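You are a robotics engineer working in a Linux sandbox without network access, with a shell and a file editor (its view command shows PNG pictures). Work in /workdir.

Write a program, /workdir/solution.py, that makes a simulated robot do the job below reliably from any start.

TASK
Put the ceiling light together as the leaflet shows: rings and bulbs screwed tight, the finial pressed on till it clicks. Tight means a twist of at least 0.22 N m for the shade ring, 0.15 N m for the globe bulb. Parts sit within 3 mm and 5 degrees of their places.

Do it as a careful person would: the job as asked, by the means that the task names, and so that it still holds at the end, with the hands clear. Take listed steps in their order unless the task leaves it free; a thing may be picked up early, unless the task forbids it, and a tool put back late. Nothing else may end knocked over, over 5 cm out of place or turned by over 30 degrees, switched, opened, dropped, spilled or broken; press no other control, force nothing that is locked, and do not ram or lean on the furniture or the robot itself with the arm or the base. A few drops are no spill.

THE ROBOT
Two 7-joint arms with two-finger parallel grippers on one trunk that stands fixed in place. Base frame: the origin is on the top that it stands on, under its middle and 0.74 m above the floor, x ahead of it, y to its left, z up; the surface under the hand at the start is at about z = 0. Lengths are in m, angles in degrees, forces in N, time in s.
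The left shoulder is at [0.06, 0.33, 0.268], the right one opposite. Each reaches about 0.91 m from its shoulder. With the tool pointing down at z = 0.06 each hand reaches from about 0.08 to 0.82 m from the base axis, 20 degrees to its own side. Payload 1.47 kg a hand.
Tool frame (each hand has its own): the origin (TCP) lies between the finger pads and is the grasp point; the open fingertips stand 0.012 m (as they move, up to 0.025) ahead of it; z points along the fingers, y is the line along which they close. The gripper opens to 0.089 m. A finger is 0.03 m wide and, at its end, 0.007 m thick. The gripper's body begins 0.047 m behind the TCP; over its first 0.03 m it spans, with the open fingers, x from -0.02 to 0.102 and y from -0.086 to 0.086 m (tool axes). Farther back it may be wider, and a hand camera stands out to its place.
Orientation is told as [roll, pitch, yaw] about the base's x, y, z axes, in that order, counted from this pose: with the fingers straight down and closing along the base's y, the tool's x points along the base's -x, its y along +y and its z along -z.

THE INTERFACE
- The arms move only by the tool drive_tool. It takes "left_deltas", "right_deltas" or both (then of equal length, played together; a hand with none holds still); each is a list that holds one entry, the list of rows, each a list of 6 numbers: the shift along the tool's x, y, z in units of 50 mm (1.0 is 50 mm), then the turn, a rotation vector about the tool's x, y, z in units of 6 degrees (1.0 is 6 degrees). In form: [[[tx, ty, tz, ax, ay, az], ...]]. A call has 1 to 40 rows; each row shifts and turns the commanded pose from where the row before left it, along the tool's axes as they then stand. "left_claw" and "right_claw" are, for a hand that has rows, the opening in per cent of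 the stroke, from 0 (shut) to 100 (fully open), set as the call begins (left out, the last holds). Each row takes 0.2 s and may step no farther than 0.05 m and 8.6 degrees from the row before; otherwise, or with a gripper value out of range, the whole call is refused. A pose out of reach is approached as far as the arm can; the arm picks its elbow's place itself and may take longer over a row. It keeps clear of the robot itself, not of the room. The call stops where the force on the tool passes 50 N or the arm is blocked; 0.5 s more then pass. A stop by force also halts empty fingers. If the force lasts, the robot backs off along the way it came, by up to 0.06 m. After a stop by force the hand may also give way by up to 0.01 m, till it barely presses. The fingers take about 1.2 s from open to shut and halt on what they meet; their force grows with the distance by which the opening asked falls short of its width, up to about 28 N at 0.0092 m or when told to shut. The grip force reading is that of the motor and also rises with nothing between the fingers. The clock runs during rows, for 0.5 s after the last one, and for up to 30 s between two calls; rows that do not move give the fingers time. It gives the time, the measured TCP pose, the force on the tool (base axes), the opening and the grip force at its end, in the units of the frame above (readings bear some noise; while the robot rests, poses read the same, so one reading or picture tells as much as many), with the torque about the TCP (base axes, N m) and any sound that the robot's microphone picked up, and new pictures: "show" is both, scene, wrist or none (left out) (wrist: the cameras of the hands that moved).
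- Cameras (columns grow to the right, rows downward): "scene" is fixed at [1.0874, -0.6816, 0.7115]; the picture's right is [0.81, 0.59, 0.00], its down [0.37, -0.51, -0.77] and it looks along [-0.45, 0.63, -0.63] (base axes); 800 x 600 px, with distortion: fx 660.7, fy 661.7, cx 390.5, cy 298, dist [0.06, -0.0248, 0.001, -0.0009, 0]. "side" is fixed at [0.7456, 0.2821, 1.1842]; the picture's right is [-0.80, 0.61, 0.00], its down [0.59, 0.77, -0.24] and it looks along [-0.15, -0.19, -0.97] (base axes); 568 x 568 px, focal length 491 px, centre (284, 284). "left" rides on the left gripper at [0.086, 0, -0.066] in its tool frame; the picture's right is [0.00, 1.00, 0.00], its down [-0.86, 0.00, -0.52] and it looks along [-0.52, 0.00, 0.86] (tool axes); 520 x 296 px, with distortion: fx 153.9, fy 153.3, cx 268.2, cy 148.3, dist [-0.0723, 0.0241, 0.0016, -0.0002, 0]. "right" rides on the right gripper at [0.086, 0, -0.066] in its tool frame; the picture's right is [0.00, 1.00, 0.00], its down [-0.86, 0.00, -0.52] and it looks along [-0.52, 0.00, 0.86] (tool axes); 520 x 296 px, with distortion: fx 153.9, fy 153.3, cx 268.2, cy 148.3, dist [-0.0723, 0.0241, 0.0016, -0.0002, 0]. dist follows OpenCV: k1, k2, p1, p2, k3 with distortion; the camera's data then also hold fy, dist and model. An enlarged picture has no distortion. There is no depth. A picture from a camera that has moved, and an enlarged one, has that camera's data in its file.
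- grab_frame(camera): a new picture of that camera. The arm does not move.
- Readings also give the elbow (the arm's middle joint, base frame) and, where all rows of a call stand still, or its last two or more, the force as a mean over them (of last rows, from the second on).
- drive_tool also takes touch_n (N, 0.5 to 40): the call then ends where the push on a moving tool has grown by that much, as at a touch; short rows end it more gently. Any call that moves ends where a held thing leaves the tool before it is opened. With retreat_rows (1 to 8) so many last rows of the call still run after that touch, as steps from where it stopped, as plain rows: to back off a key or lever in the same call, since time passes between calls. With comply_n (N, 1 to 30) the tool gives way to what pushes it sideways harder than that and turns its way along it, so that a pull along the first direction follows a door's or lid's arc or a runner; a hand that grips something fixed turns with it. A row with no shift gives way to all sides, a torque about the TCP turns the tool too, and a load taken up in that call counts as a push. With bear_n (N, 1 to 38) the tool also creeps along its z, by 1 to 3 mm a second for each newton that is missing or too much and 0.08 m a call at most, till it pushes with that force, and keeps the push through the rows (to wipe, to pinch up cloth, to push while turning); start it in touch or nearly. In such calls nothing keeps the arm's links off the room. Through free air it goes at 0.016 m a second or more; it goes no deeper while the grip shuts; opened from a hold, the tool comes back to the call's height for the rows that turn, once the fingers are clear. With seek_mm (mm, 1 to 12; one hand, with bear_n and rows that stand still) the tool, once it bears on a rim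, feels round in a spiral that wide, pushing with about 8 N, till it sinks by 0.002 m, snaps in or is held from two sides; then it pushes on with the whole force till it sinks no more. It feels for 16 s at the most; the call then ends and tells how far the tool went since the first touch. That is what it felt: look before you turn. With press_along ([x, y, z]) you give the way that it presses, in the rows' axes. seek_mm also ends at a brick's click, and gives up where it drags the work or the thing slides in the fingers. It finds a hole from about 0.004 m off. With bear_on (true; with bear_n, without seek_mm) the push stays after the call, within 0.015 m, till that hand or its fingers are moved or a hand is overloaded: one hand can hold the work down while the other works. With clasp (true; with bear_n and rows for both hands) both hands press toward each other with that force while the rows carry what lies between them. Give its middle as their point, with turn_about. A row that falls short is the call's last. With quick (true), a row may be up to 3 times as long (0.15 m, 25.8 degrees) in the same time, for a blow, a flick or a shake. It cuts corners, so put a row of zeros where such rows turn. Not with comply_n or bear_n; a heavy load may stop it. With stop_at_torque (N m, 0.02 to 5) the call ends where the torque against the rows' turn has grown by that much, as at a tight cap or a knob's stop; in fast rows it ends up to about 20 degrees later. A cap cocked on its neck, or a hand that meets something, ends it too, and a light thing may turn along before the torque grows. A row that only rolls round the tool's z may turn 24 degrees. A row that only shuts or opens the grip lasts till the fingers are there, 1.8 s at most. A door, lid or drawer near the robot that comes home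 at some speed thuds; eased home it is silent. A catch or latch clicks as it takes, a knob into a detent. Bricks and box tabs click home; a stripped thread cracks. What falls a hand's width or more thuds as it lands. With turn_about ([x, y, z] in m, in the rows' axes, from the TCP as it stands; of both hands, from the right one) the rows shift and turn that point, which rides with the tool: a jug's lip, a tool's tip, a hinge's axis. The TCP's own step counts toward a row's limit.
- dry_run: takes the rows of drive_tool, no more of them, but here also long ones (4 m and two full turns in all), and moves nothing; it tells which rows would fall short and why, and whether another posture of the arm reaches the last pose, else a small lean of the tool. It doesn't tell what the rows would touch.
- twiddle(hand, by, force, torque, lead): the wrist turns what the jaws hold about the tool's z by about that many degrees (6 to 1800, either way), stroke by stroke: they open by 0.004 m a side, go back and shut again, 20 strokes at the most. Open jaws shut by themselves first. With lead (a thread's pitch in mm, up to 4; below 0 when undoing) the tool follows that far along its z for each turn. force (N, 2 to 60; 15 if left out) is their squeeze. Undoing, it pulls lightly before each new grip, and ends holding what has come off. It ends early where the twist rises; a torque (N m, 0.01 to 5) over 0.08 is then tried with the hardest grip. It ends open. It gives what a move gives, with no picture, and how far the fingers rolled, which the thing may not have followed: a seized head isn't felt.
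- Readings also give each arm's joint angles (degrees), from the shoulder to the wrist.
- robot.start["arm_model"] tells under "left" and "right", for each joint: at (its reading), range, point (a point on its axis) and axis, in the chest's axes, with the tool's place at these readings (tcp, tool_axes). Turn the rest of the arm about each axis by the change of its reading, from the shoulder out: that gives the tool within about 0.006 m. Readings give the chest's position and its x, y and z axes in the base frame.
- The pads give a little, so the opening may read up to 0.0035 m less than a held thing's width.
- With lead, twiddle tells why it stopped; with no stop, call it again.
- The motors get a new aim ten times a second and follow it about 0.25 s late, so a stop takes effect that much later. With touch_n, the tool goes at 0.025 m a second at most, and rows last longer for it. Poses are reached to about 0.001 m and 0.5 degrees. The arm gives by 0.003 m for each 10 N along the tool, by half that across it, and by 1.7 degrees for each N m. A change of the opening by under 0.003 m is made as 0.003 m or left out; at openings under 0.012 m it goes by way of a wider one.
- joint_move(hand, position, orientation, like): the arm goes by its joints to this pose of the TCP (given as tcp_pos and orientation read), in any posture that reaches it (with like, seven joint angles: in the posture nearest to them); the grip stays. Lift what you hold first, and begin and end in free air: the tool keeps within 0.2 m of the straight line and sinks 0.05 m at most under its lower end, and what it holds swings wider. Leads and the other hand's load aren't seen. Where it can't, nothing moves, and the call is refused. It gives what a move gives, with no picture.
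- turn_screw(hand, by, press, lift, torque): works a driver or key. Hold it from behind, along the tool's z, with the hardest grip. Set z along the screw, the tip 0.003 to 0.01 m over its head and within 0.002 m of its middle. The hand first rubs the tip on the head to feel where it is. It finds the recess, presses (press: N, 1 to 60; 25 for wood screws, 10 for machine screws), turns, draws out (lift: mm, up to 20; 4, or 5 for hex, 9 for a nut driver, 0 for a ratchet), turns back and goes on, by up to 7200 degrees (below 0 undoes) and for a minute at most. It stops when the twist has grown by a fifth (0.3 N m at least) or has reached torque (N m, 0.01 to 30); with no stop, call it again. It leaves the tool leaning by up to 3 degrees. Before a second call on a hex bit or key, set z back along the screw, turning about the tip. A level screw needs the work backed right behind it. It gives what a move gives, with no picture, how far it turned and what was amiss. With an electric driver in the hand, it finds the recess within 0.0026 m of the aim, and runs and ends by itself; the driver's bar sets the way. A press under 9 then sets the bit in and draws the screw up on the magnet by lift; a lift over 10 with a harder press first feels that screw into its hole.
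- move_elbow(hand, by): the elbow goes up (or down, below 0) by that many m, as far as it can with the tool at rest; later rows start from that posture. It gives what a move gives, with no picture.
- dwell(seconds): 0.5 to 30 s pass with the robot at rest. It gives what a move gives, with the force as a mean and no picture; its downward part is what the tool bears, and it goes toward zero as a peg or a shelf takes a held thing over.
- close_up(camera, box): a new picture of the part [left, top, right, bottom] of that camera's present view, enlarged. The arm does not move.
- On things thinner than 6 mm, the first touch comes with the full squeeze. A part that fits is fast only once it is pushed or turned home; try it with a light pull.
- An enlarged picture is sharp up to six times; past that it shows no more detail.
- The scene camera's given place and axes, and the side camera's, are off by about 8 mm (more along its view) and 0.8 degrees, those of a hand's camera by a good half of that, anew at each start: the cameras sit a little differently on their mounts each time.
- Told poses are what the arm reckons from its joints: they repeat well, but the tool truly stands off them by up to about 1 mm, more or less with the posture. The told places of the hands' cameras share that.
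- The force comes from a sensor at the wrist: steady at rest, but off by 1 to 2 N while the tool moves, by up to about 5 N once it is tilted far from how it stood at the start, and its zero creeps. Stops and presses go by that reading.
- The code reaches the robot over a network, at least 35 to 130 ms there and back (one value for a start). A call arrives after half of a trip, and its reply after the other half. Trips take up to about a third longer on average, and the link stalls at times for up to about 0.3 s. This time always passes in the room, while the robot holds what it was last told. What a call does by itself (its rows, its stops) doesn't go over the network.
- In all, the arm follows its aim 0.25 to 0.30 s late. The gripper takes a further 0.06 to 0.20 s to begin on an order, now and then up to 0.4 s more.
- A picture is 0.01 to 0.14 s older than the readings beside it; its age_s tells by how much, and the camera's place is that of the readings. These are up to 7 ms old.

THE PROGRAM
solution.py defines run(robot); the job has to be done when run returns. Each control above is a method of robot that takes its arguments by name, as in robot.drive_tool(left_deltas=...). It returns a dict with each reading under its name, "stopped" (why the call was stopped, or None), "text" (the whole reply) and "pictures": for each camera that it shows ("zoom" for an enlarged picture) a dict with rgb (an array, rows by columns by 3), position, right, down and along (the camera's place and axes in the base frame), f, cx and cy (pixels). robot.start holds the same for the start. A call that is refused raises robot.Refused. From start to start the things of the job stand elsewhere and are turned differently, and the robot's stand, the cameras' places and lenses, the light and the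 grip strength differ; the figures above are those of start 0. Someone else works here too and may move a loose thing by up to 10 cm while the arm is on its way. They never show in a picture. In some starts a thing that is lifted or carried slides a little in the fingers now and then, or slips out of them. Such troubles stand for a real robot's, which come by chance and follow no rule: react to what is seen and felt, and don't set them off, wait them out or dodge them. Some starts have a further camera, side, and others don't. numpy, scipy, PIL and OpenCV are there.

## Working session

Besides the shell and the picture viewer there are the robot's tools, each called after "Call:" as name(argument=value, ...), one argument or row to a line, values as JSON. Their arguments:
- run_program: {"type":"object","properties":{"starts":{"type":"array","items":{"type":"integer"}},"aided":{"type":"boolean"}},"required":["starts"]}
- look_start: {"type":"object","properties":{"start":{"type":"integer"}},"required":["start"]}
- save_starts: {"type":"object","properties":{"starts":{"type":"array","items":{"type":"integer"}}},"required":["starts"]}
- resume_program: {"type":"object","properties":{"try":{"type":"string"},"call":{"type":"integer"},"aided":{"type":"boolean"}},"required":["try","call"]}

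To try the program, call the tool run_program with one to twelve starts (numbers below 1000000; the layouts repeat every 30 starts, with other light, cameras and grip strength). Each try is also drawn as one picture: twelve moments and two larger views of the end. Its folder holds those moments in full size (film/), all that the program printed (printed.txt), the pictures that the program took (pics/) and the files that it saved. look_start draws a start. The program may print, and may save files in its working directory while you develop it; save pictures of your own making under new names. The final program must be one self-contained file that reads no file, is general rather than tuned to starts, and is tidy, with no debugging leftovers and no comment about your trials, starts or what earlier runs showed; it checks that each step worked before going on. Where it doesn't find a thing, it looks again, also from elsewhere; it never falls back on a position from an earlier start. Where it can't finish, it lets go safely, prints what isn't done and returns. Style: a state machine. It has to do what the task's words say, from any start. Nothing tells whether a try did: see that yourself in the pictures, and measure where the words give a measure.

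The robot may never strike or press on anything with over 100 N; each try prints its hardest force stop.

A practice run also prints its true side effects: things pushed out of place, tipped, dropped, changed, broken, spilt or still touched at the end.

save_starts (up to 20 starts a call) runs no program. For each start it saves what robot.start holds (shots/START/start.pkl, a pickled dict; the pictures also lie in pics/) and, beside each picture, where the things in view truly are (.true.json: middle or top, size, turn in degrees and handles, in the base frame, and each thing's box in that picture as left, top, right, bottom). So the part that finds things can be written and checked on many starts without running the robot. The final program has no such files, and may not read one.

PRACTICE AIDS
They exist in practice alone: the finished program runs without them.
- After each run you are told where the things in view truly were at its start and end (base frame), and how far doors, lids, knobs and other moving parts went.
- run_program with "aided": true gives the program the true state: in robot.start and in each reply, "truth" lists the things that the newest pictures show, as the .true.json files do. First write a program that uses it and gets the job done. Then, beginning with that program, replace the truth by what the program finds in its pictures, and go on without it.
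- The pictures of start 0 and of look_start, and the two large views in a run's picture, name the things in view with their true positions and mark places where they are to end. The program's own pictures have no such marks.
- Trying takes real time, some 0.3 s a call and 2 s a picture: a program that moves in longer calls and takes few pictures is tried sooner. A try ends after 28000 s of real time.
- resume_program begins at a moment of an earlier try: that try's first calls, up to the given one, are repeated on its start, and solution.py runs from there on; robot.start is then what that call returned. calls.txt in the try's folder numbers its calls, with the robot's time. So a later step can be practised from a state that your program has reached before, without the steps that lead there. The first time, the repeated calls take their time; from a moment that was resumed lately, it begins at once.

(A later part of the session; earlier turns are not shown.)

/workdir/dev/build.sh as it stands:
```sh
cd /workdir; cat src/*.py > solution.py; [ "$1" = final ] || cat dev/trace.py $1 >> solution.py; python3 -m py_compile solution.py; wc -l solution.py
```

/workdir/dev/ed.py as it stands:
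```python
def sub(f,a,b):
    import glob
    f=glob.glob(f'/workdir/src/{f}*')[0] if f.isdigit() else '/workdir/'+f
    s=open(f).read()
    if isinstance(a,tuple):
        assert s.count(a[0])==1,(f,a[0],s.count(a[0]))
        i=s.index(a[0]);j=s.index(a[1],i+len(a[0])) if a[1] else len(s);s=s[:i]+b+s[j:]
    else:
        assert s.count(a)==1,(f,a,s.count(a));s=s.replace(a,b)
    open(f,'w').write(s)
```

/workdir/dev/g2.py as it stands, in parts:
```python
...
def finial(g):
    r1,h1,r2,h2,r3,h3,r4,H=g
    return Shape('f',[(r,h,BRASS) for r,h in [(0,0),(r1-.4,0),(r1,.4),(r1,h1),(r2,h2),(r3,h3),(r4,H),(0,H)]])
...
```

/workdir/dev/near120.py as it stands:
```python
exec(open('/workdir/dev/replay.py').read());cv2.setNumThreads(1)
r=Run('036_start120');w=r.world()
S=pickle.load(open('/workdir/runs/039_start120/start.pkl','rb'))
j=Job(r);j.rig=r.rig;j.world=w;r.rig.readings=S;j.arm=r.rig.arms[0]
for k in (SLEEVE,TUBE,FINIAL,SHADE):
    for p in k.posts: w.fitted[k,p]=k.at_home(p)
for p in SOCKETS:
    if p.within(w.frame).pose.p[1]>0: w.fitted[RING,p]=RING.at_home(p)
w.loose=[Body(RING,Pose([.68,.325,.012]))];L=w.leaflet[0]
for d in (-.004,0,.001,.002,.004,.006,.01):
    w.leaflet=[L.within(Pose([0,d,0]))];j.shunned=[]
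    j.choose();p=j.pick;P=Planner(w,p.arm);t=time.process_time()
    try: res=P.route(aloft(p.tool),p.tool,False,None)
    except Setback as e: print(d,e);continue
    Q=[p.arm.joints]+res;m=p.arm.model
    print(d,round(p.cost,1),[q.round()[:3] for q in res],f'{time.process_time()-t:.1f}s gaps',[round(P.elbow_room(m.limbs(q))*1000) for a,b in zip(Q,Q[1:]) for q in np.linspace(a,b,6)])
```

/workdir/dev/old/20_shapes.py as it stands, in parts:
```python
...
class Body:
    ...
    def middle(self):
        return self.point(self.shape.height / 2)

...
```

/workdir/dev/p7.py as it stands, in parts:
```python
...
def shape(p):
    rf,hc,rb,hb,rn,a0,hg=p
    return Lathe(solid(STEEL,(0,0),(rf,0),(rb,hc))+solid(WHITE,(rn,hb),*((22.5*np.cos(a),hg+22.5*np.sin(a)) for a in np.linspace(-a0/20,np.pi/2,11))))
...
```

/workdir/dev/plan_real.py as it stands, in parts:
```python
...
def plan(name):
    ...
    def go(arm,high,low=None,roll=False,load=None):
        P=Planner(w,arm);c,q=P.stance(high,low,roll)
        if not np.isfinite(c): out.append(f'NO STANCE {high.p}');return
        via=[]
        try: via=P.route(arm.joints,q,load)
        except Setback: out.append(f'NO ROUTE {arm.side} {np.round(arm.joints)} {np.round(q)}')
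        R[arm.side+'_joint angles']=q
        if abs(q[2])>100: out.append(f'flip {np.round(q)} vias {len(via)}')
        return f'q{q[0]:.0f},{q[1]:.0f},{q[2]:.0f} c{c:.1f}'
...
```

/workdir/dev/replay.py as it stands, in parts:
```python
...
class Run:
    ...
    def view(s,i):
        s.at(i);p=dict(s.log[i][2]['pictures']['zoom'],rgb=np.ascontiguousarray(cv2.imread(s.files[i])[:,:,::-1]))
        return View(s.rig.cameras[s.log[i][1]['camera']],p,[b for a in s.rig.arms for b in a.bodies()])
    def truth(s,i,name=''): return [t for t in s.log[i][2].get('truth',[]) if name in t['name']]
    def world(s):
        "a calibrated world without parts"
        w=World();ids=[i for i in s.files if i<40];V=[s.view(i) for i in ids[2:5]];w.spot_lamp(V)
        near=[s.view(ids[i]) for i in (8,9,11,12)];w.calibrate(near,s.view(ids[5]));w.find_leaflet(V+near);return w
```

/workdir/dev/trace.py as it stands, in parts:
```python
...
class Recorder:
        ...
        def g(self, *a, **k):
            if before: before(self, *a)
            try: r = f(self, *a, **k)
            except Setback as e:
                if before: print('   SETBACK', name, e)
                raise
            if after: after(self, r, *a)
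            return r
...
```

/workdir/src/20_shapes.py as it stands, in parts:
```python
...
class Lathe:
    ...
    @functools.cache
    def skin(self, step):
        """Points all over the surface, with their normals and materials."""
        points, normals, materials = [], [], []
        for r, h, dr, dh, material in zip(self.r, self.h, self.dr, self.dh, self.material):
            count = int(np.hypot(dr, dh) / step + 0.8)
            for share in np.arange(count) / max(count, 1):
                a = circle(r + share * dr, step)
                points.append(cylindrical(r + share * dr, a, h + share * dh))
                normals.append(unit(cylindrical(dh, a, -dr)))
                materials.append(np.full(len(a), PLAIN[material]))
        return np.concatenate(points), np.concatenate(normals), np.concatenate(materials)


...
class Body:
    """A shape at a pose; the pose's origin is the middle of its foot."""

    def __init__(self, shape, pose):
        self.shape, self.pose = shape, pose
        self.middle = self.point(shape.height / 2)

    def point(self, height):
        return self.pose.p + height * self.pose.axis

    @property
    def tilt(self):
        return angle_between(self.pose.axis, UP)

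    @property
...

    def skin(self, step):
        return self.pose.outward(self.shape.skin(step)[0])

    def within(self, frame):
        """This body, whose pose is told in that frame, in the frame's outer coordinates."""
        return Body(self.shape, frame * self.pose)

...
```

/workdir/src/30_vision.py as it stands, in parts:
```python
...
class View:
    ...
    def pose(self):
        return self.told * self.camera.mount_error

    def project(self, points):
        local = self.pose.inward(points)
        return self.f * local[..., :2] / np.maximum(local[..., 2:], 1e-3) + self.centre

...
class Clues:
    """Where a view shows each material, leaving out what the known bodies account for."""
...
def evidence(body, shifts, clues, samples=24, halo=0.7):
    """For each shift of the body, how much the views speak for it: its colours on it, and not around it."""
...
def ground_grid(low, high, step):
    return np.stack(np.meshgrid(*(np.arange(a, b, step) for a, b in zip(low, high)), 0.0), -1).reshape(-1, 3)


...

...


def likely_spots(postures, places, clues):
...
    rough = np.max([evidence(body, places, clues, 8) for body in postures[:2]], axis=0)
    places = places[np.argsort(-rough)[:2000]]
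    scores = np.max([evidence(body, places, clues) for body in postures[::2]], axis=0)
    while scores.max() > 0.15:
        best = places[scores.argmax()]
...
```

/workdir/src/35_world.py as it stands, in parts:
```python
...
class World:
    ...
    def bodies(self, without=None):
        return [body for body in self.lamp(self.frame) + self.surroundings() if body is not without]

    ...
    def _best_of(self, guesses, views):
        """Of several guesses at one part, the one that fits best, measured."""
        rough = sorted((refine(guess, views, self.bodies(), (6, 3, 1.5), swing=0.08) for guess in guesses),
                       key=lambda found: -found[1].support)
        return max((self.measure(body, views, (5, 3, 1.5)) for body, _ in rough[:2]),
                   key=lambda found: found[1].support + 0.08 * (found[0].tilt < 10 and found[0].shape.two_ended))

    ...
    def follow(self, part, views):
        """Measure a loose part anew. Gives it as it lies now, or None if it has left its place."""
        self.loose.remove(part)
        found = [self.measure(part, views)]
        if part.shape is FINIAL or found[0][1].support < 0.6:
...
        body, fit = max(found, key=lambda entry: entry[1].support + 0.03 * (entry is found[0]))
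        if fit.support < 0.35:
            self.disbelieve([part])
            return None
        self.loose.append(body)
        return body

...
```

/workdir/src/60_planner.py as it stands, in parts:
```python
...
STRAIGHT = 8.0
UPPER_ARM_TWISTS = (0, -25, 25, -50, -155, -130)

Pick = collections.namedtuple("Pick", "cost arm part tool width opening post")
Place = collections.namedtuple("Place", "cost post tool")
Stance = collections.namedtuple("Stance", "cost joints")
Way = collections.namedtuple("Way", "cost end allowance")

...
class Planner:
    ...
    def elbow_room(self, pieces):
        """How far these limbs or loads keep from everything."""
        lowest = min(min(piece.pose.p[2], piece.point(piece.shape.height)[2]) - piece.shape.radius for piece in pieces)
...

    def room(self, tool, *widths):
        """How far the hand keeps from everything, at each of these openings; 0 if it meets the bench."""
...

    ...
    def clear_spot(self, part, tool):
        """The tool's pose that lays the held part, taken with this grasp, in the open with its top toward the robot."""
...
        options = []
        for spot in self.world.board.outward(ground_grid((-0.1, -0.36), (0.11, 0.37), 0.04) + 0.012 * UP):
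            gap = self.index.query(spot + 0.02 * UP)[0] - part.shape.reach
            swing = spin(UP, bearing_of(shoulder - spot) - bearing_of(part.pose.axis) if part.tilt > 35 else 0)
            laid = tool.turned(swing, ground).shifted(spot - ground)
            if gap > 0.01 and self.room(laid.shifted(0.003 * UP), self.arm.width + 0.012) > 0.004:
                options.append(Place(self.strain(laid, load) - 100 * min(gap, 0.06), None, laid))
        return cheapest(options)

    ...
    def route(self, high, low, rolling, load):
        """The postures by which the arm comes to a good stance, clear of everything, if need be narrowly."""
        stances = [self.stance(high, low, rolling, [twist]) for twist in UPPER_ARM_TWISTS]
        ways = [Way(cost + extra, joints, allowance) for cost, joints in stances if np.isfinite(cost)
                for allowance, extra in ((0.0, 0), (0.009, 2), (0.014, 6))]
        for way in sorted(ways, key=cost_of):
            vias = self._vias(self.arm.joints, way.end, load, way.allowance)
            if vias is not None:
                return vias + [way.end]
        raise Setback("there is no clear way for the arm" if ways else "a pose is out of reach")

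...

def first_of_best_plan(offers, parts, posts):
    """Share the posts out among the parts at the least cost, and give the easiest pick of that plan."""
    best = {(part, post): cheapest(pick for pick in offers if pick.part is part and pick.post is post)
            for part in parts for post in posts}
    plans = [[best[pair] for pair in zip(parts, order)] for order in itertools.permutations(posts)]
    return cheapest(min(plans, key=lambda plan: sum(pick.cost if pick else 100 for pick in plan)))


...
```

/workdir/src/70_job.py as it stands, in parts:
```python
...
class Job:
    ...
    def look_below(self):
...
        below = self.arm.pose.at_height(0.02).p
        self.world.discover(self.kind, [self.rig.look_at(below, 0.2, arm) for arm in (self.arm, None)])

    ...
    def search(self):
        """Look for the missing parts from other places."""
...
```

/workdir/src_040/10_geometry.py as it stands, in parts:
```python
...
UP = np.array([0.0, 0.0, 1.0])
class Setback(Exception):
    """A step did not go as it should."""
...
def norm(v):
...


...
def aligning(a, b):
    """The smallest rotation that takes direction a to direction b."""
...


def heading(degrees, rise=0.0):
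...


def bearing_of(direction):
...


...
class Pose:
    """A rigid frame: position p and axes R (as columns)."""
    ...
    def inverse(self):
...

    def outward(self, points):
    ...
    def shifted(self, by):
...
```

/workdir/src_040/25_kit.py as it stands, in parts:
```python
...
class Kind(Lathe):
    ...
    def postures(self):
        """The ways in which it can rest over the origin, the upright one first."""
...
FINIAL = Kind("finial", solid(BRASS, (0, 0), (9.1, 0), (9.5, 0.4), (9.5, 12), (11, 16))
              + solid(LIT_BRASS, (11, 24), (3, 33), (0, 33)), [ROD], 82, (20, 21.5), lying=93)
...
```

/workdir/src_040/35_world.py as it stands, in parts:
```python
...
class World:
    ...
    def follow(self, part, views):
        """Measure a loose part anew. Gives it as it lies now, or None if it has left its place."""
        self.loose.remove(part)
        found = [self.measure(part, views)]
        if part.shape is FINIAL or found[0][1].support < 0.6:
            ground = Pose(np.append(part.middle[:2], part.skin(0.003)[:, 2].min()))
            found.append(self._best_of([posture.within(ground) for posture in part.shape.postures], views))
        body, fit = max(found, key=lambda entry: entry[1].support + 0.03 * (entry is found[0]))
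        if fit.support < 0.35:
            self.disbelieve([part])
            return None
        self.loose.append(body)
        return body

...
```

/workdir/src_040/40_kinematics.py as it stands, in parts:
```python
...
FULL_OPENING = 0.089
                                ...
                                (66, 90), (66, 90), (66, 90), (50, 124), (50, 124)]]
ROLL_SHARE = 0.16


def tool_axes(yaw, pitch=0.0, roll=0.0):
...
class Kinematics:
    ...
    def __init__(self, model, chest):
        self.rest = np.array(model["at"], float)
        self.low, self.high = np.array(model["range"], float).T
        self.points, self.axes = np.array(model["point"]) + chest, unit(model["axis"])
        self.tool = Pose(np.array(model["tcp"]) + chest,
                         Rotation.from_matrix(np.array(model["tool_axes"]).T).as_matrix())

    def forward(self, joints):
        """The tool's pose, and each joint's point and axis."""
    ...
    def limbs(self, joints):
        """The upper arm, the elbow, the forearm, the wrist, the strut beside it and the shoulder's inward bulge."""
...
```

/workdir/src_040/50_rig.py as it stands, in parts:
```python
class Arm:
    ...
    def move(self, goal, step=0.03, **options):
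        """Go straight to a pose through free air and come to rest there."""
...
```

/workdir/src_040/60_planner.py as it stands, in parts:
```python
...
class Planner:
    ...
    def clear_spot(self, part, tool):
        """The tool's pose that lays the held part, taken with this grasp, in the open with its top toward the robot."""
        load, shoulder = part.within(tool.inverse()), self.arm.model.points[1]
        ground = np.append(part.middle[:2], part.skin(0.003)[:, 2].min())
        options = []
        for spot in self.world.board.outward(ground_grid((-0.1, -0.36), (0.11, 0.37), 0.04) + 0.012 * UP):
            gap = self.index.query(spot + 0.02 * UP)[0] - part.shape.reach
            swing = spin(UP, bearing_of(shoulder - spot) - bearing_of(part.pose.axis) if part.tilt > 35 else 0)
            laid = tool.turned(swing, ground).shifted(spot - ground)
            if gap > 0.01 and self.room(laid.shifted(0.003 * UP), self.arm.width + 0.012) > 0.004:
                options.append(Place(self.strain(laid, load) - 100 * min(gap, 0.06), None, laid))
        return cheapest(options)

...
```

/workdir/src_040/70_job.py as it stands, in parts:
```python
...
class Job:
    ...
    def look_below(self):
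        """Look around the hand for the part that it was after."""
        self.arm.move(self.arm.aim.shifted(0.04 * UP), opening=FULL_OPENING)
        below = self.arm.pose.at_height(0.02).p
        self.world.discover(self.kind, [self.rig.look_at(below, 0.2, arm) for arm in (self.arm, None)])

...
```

View /workdir/tmp/a.png

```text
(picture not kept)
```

```bash
cd /workdir; export OMP_NUM_THREADS=1; cat > /tmp/e.py <<'E'
exec(open('dev/ed.py').read())
sub('30', ('def likely_spots(postures, places, clues):', None), '''def placed_near(point, postures, clues):
    """A body's postures, best first, each where the colours near this point suit it best."""
    near = point + postures[0].shape.reach * ground_grid((-0.8, -0.8), (0.85, 0.85), 0.1)
    scores = np.stack([evidence(body, near, clues, 120, halo=0) for body in postures])
    return [postures[k].within(Pose(near[scores[k].argmax()])) for k in np.argsort(-scores.max(1))]


def likely_spots(postures, places, clues):
    """Yields, best first, spots where the colours suit a body: each as its postures there."""
    rough = np.max([evidence(body, places, clues, 8) for body in postures[:2]], axis=0)
    places = places[np.argsort(-rough)[:2000]]
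    scores = np.max([evidence(body, places, clues) for body in postures[::2]], axis=0)
    while scores.max() > 0.15:
        best = places[scores.argmax()]
        yield placed_near(best, postures, clues)
        scores[np.linalg.norm((places - best)[:, :2], axis=1) < postures[0].shape.reach] = -1


''')
sub('35', '''            ground = Pose(np.append(part.middle[:2], part.skin(0.003)[:, 2].min()))
            found.append(self._best_of([posture.within(ground) for posture in part.shape.postures], views))
''', '''            postures, clues = part.shape.postures, [Clues(view, self.bodies()) for view in views]
            found.append(self._best_of([posture.within(Pose(part.ground)) for posture in postures], views))
            found.append(self._best_of(placed_near(part.ground, postures, clues), views))
''')
sub('20', '''    def skin(self, step):
        return self.pose.outward(self.shape.skin(step)[0])
''', '''    @property
    def ground(self):
        """The point under its middle at the level on which it rests."""
        return np.append(self.middle[:2], self.skin(0.003)[:, 2].min())

    def skin(self, step):
        return self.pose.outward(self.shape.skin(step)[0])
''')
sub('60', '''        load, shoulder = part.within(tool.inverse()), self.arm.model.points[1]
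        ground = np.append(part.middle[:2], part.skin(0.003)[:, 2].min())
''', '''        load, ground, shoulder = part.within(tool.inverse()), part.ground, self.arm.model.points[1]
''')
sub('70', '''        """Look around the hand for the part that it was after."""
        self.arm.move(self.arm.aim.shifted(0.04 * UP), opening=FULL_OPENING)
''', '''        """Raise the hand a little, as far as the arm reaches, and look around it for the part that it was after."""
        self.arm.follow([(self.arm.aim.shifted(0.04 * UP), 0.03)], rest=1, opening=FULL_OPENING)
''')
E
python /tmp/e.py
cat > dev/fol.py <<'E'
exec(open('/workdir/dev/replay.py').read());cv2.setNumThreads(1);import re
def work(name):
    r=Run(name);txt=open(r.d+'printed.txt').read()
    m=re.search(r'PICK finial.*\n \[\d+s #(\d+)\] approach',txt)
    if not m: return name
    w=r.world();ids=[i for i in r.files if i>int(m[1])][:3];T=r.truth(ids[2],'finial')
    if not T: return name
    c=np.array(T[0]['centre']);out=[];rng=np.random.default_rng(1)
    if r.log[ids[2]][1]['camera']=='scene' or norm(r.view(ids[2]).project(c)-r.view(ids[2]).size/2)>60: return name+' moved'
    for _ in range(3):
        vs=[r.view(ids[2]),r.view(ids[1])];vs[0].slack=1e-5;a=rng.uniform(0,360)
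        R=aligning(UP,heading(a,-3));part=Body(FINIAL,Pose(c+.010*heading(a)-.002*UP-.0165*R[:,2],R));w.loose=[part]
        b=w.follow(part,vs);out.append(b and f"e{norm(b.middle-c)*1000:.1f} t{b.tilt:.0f}/{T[0]['tilt']}>{bearing_of(b.pose.axis):.0f}")
    return f'{name} {out}'
if __name__=='__main__':
    import multiprocessing
    print(Run('040_start161').rig.arms[0].model.low,Run('040_start161').rig.arms[0].model.high)
    for s in multiprocessing.Pool(2).imap(work,[d[14:] for p in sys.argv[1:] for d in sorted(glob.glob(f'/workdir/runs/{p}*'))]): print(s,flush=True)
E
python dev/fol.py 040 036 029; grep -h "out of reach" -c runs/040*/printed.txt | tr '\n' ' '
```

```text
[-175. -116. -175.   -3. -175.  -95. -175.] [175. 118. 175. 181. 175. 178. 175.]
040_start150 ['e0.6 t93/93>-104', 'e0.5 t93/93>-104', 'e0.6 t93/93>-104']
040_start151 ['e1.2 t0/0>-26', 'e1.2 t0/0>-23', 'e1.2 t0/0>-22']
040_start152 moved
040_start153 ['e1.5 t93/93>-113', 'e1.5 t93/93>-113', 'e1.5 t93/93>-113']
040_start154 ['e0.9 t93/93>-60', 'e0.9 t93/93>-60', 'e0.9 t93/93>-60']
040_start155 ['e2.2 t93/93>100', 'e2.2 t93/93>100', 'e2.2 t93/93>100']
040_start156 ['e0.5 t93/93>18', 'e0.5 t93/93>18', 'e0.5 t93/93>18']
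040_start157 ['e0.7 t93/93>-150', 'e0.7 t93/93>-150', 'e0.7 t93/93>-150']
040_start158 ['e2.5 t93/93>-116', 'e2.5 t93/93>-116', 'e2.5 t93/93>-116']
040_start159 ['e2.0 t93/93>-27', 'e2.0 t93/93>-27', 'e1.9 t93/93>-27']
040_start160 ['e1.8 t93/93>-87', 'e1.8 t93/93>-87', 'e1.8 t93/93>-87']
040_start161 ['e1.0 t93/93>-159', 'e1.0 t93/93>-159', 'e1.0 t93/93>-159']
036_start120 ['e1.9 t93/93>-103', 'e1.9 t93/93>-103', 'e1.9 t93/93>-103']
036_start131 ['e1.0 t93/93>-159', 'e1.0 t93/93>-159', 'e1.0 t93/93>-159']
029_start41 ['e1.1 t93/93>-159', 'e1.1 t93/93>-159', 'e1.1 t93/93>-159']
029_start43 ['e0.9 t93/93>-137', 'e1.0 t93/93>-137', 'e1.0 t93/93>-137']
029_start44 ['e0.9 t0/0>168', 'e0.9 t0/0>168', 'e0.9 t0/0>163']
029_start47 ['e1.8 t93/93>104', 'e1.8 t93/93>104', 'e1.8 t93/93>104']
029_start49 ['e1.2 t93/93>114', 'e1.2 t93/93>114', 'e1.2 t93/93>114']
029_start61 ['e1.6 t0/0>-67', 'e1.6 t0/0>-68', 'e1.6 t0/0>-64']
029_start62 moved
029_start63 ['e1.9 t93/93>-113', 'e1.9 t93/93>-113', 'e1.9 t93/93>-113']
029_start66 ['e1.3 t93/93>18', 'e1.3 t93/93>18', 'e1.3 t93/93>18']
029_start67 ['e1.0 t93/93>-150', 'e1.0 t93/93>-150', 'e1.0 t93/93>-150']
029_start69 ['e0.6 t93/93>-27', 'e0.6 t93/93>-27', 'e0.6 t93/93>-27']
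029_start70 ['e1.6 t93/93>-87', 'e1.6 t93/93>-87', 'e1.6 t93/93>-87']
0 0 0 0 0 0 0 0 0 0 0 0 
```

```bash
cd /workdir; export OMP_NUM_THREADS=1; cat > /tmp/e.py <<'E'
exec(open('dev/ed.py').read())
sub('40', '''        self.low, self.high = np.array(model["range"], float).T
''', '''        self.low, self.high = np.array(model["range"], float).T
        self.low[3] = max(self.low[3], LEAST_ELBOW_BEND)
''')
sub('40', 'ROLL_SHARE = 0.16\n', 'ROLL_SHARE = 0.16\nLEAST_ELBOW_BEND = 17\n')
sub('60', '''UPPER_ARM_TWISTS = (0, -25, 25, -50, -155, -130)
''', '''UPPER_ARM_TWISTS = (0, -25, 25, -50, -155, -130)
# The cost of a way on which the limbs, and the hand with its load, keep these gaps.
PASSAGES = ((0, (0.015, 0.015)), (2, (0.006, 0.015)), (6, (0.001, 0.015)), (20, (0.001, 0.004)))
''')
sub('60', '"cost end allowance"', '"cost end gaps"')
sub('60', ('        ways = [Way(cost + extra, joints, allowance)', 'def first_of_best_plan'), '''        ways = [Way(cost + extra, end, gaps) for cost, end in stances if np.isfinite(cost) for extra, gaps in PASSAGES]
        for _, end, gaps in sorted(ways, key=cost_of):
            least = np.min([gaps, self._gaps(self.arm.joints, load), self._gaps(end, load)], axis=0)
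            vias = self._vias(self.arm.joints, end, load, least)
            if vias is not None:
                return vias + [end]
        raise Setback("there is no clear way for the arm" if ways else "a pose is out of reach")

    def _gaps(self, joints, load):
        """How far the limbs, and the hand with its load, keep from everything in this posture."""
        tool = self.arm.model.forward(joints)[0]
        return (self.elbow_room(self.arm.model.limbs(joints)),
                min(self.room(tool, self.arm.width), self.elbow_room([load.within(tool)]) if load else 1.0))

    def _vias(self, start, end, load, least, depth=3):
        """The postures between these two by which the arm keeps those least gaps, or None."""
        model, postures = self.arm.model, np.linspace(start, end, 3 + int(abs(end - start).max() / 8))
        clear = [(self._gaps(joints, load) >= least).all() for joints in postures]
        track = np.array([model.forward(joints)[0].p for joints in postures])
        heights, bow = track[:, 2], np.linalg.norm(track - np.linspace(track[0], track[-1], len(track)), axis=1).max()
        if all(clear) and min(heights) > min(heights[[0, -1]]) - 0.035 and bow < 0.18:
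            return []
        if not (depth and clear[0] and clear[-1]):
            return None
        via = max(((start + end) / 2 + [swing, 0, -swing, 0, 0, 0, 0] for swing in (0, 15)),
                  key=lambda joints: min(self.elbow_room(model.limbs(joints)), 0.02))
        height, top = model.forward(via)[0].p[2], max(heights[[0, -1]])
        bend = np.degrees((height - np.clip(height, top, top + 0.05) - 0.03) / 0.4)
        via = np.clip(via + [0, 0, 0, bend, 0, -bend * np.cos(np.radians(via[4])), 0], model.low + 5, model.high - 5)
        before, after = (self._vias(*ends, load, least, depth - 1) for ends in ((start, via), (via, end)))
        return None if before is None or after is None else before + [via] + after


''')
sub('dev/plan_real.py', ("        via=[]\n", "        R[arm.side+'_joint angles']=q"), '''        via=[]
        try: *via,q=P.route(high,low,roll,load)
        except Setback: out.append(f'NO ROUTE {arm.side} {np.round(arm.joints)} {np.round(q)}')
        Q=[arm.joints]+via+[q];g=np.min([P._gaps(x,load) for a,b in zip(Q,Q[1:]) for x in np.linspace(a,b,25)],0)*1000
        if g[0]<6 or g[1]<12: out.append(f'NARROW {g}')
''')
E
python /tmp/e.py
python - <<'E'
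import glob,pickle,numpy as np
o=[]
for f in sorted(glob.glob('/workdir/runs/0[2-4][0689]*/log.pkl')):
    L=pickle.load(open(f,'rb'))
    if len(L)<150 or not isinstance(L[0],tuple): continue
    o.append(round(min(e[2][s+'_joint angles'][3] for e in L if isinstance(e[2],dict) and 'left_tcp_pos' in e[2] for s in('left','right'))))
print(sorted(o))
E
python dev/routes2.py src 036_start120 036_start131 029_start66 029_start61 > tmp/r_new.txt 2>&1 & python dev/routes2.py src 029_start62 029_start63 029_start67 032_start21 > tmp/r_new2.txt 2>&1; wait; cat tmp/r_new.txt tmp/r_new2.txt; python dev/near120.py
```

```text
[18, 19, 20, 22, 29, 30, 33, 34, 35, 35, 35, 35, 36, 36, 37, 37, 38, 38, 38, 38, 39, 39, 39, 40, 40, 40, 40, 40, 41, 44, 45, 48, 48, 49, 50, 50, 50, 51, 54, 56, 57, 59, 60, 62, 62, 63, 67, 71]
src 036_start120 left none 0 flips 1 legs 43 0.2s gaps [ 4  4 15 16 16 19 19 21]
src 036_start120 right none 0 flips 0 legs 44 0.2s gaps [23 25 25 25 25 25 25 25]
src 036_start131 left none 0 flips 0 legs 42 0.2s gaps [20 25 25 25 25 25 25 25]
src 036_start131 right none 0 flips 0 legs 44 0.1s gaps [25 25 25 25 25 25 25 25]
src 029_start66 left none 0 flips 6 legs 48 0.2s gaps [ 9  9 10 10 10 10 17 17]
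src 029_start66 right none 0 flips 0 legs 41 0.1s gaps [25 25 25 25 25 25 25 25]
src 029_start61 left none 0 flips 0 legs 40 0.1s gaps [16 25 25 25 25 25 25 25]
src 029_start61 right none 0 flips 1 legs 42 0.1s gaps [23 23 23 23 24 25 25 25]
src 029_start62 left none 0 flips 0 legs 42 0.1s gaps [19 25 25 25 25 25 25 25]
src 029_start62 right none 0 flips 3 legs 46 0.1s gaps [14 15 15 23 23 23 23 24]
src 029_start63 left none 0 flips 0 legs 42 0.2s gaps [18 25 25 25 25 25 25 25]
src 029_start63 right none 0 flips 1 legs 42 0.1s gaps [15 16 16 17 17 17 17 17]
src 029_start67 left none 0 flips 0 legs 43 0.2s gaps [19 21 21 23 25 25 25 25]
src 029_start67 right none 0 flips 0 legs 43 0.2s gaps [18 19 20 20 21 21 21 21]
src 032_start21 left none 0 flips 4 legs 46 0.2s gaps [ 7  7 15 15 17 17 17 17]
src 032_start21 right none 0 flips 0 legs 44 0.1s gaps [17 25 25 25 25 25 25 25]
-0.004 8.9 [array([ 19.,  33., -25.])] 0.2s gaps [7, 14, 21, 25, 22, 20]
0 10.9 [array([ 19.,  33., -25.])] 0.3s gaps [6, 13, 20, 21, 19, 18]
0.001 11.4 [array([ 19.,  33., -25.])] 0.3s gaps [6, 13, 20, 20, 18, 17]
0.002 12.0 [array([ 19.,  33., -25.])] 0.2s gaps [6, 13, 20, 19, 17, 16]
0.004 13.3 [array([ 19.,  33., -25.])] 0.2s gaps [6, 13, 20, 17, 15, 15]
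0.006 14.2 [array([ 22.,  25., -12.]), array([ 43.,  25., -50.])] 0.2s gaps [6, 14, 19, 18, 21, 25, 25, 30, 34, 39, 42, 46]
0.01 14.3 [array([ 22.,  25., -12.]), array([ 43.,  25., -50.])] 0.2s gaps [6, 14, 15, 15, 19, 24, 24, 28, 33, 37, 40, 43]
```

```bash
cd /workdir; export OMP_NUM_THREADS=1; python - <<'E'
import glob,pickle,numpy as np
for f in sorted(glob.glob('/workdir/runs/0[2-4][0689]*/log.pkl')):
    L=pickle.load(open(f,'rb'))
    if len(L)<150 or not isinstance(L[0],tuple): continue
    o=[(i,e[0][:5],s[0],e[2][s+'_joint angles'][3],e[2][s+'_tcp_pos']) for i,e in enumerate(L) if isinstance(e[2],dict) and 'left_tcp_pos' in e[2] for s in('left','right') if e[2][s+'_joint angles'][3]<30]
    if o: print(f.split('/')[-2],len(o),o[:2])
E
A="040_start150 040_start151 040_start152 040_start153 040_start154 040_start155 040_start156 040_start157 040_start158 040_start159 040_start160 040_start161 028_start12 029_start43 029_start44"
B="028_start45 028_start46 029_start47 028_start48 029_start49 032_start20 032_start21 032_start23 032_start24 032_start25 032_start26 032_start27 032_start28 032_start29 029_start41"
python dev/plan_real.py $A > tmp/pa.txt 2>&1 & python dev/plan_real.py $B > tmp/pb.txt 2>&1; wait; cat tmp/pa.txt tmp/pb.txt | grep -v " cost " | cut -c1-150
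```

```text
020_start1 1 [(501, 'joint', 'l', 29.3, [0.5962, -0.1023, 0.2346])]
020_start4 14 [(124, 'drive', 'r', 23.7, [0.5941, 0.1101, 0.2251]), (125, 'drive', 'r', 22.7, [0.5931, 0.1084, 0.236])]
020_start6 4 [(66, 'drive', 'r', 22.8, [0.7214, -0.0847, 0.1839]), (67, 'drive', 'r', 20.0, [0.7202, -0.0849, 0.1877])]
029_start41 3 [(143, 'drive', 'l', 18.0, [0.7176, 0.1246, 0.2341]), (144, 'drive', 'l', 18.7, [0.7176, 0.1246, 0.2341])]
040_start151 1 [(487, 'joint', 'l', 29.9, [0.5944, -0.1005, 0.2347])]
040_start161 59 [(137, 'drive', 'l', 24.4, [0.7287, 0.1318, 0.2085]), (138, 'drive', 'l', 24.1, [0.7278, 0.1324, 0.2126])]
Still running in the background as job /tmp/bash_jobs.1000/ad13084820c4 (pid 15216).
```

```bash
cd /workdir; for i in $(seq 56); do [ -f /tmp/bash_jobs.1000/ad13084820c4/rc ] && break; sleep 10; done; cat tmp/pa.txt tmp/pb.txt | grep -v " cost " | cut -c1-150
```

```text
(no output)
```

```bash
cd /workdir; for i in $(seq 50); do [ -f /tmp/bash_jobs.1000/ad13084820c4/rc ] && break; sleep 10; done; ps aux | grep plan_real | grep -v grep | cut -c1-100; cat tmp/pa.txt tmp/pb.txt | grep -v " cost " | cut -c1-150
```

```text
(no output)
```

```bash
cd /workdir; awk 'length>120{print FILENAME": "FNR}' src/*.py; for i in $(seq 55); do [ -f /tmp/bash_jobs.1000/ad13084820c4/rc ] && break; sleep 10; done; cat tmp/pa.txt tmp/pb.txt | grep -v " cost " | cut -c1-150
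```

```text
(no output)
```

```bash
cd /workdir; kill -INT 15220; sleep 3; grep -v " cost " tmp/pb.txt | cut -c1-150 | head -70; wc tmp/pa.txt
```

```text
028_start45
   234s
   NARROW [41.92  9.07]
   NARROW [25.9   9.07]
028_start46
   203s
029_start47
   156s
   ASIDE [0.46 0.38 0.03]
028_start48
   198s
029_start49
   262s
   ERR globe bulb [-1. -2.  3.] t78/59
   NARROW [ 4.8 25. ]
   NARROW [ 4.8 25. ]
032_start20
   181s
032_start21
   265s
   flip [ 131.  -60. -130.   54.    5.   96.   72.] vias 1
032_start23
   265s
032_start24
   241s
032_start25
   239s
032_start26
   319s
   flip [ 148.  -53. -130.   57.  -38.   84.  -57.] vias 1
   flip [ 147.  -41. -130.   78.  -31.   75.  123.] vias 1
   flip [ 123.  -38. -130.   83.  -16.   73.   82.] vias 1
032_start27
   197s
032_start28
   249s
032_start29
   237s
Traceback (most recent call last):
  File "/workdir/dev/plan_real.py", line 40, in <module>
    for n in sys.argv[1:]: plan(n)
                           ~~~~^^^
  File "/workdir/dev/plan_real.py", line 6, in plan
    for k in EASIEST_FIRST: w.discover(k,V)
                            ~~~~~~~~~~^^^^^
  File "/workdir/src/35_world.py", line 193, in discover
    body, fit = self._best_of(guesses, views)
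                ~~~~~~~~~~~~~^^^^^^^^^^^^^^^^
  File "/workdir/src/35_world.py", line 170, in _best_of
    rough = sorted((refine(guess, views, self.bodies(), (6, 3, 1.5), swing=0.08) for guess in guesses),
  File "/workdir/src/35_world.py", line 170, in <genexpr>
    rough = sorted((refine(guess, views, self.bodies(), (6, 3, 1.5), swing=0.08) for guess in guesses),
                    ~~~~~~^^^^^^^^^^^^^^^^^^^^^^^^^^^^^^^^^^^^^^^^^^^^^^^^^^^^^^
  File "/workdir/src/30_vision.py", line 197, in refine
    fit = fit_edges(lambda x: [body.nudged(x[:3], x[3:])], [*np.broadcast_to(shift, 3), *np.broadcast_to(swing, 3)],
  File "/workdir/src/30_vision.py", line 172, in fit_edges
    edges += [(v, k, Edges(view, body, seen[:k] + seen[k + 1:] + around[v], reach))
                     ~~~~~^^^^^^^^^^^^^^^^^^^^^^^^^^^^^^^^^^^^^^^^^^^^^^^^^^^^^^^^
  File "/workdir/src/30_vision.py", line 119, in __init__
    self._search(run[keep], contrast[keep], int(np.clip(reach * self.scale, 3, 70)))
    ~~~~~~~~~~~~^^^^^^^^^^^^^^^^^^^^^^^^^^^^^^^^^^^^^^^^^^^^^^^^^^^^^^^^^^^^^^^^^^^^
  File "/workdir/src/30_vision.py", line 125, in _search
    colour = self.view.colours(grid).mean(2)
             ~~~~~~~~~~~~~~~~~^^^^^^
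  File "/workdir/src/30_vision.py", line 88, in colours
    found = cv2.remap(self.raw, grid, None, cv2.INTER_LINEAR, borderMode=cv2.BORDER_REPLICATE)
KeyboardInterrupt
0 0 0 tmp/pa.txt
```

```bash
cd /workdir; sleep 150; grep -v " cost " tmp/pa.txt | cut -c1-150 | tr '\n' ' '; rm -rf src_041; cp -r src src_041; sh dev/build.sh
```

```text
040_start150    250s 040_start151    170s 040_start152    222s 040_start153    163s 040_start154    230s 040_start155    214s    ERR globe bulb [ 0. -2.  5.] t78/79 040_start156    260s    flip [ 149.  -53. -130.   58.  -38.   84.   27.] vias 0    flip [ 147.  -41. -130.   78.  -31.   75.   63.] vias 1 040_start157    187s 040_start158    201s 040_start159    223s 040_start160    233s 040_start161    190s    ERR finial [ 8.  5. -2.] t93/93    ASIDE [0.54 0.39 0.04] 028_start12    289s 029_start43    286s 029_start44    240s 1973 solution.py
```

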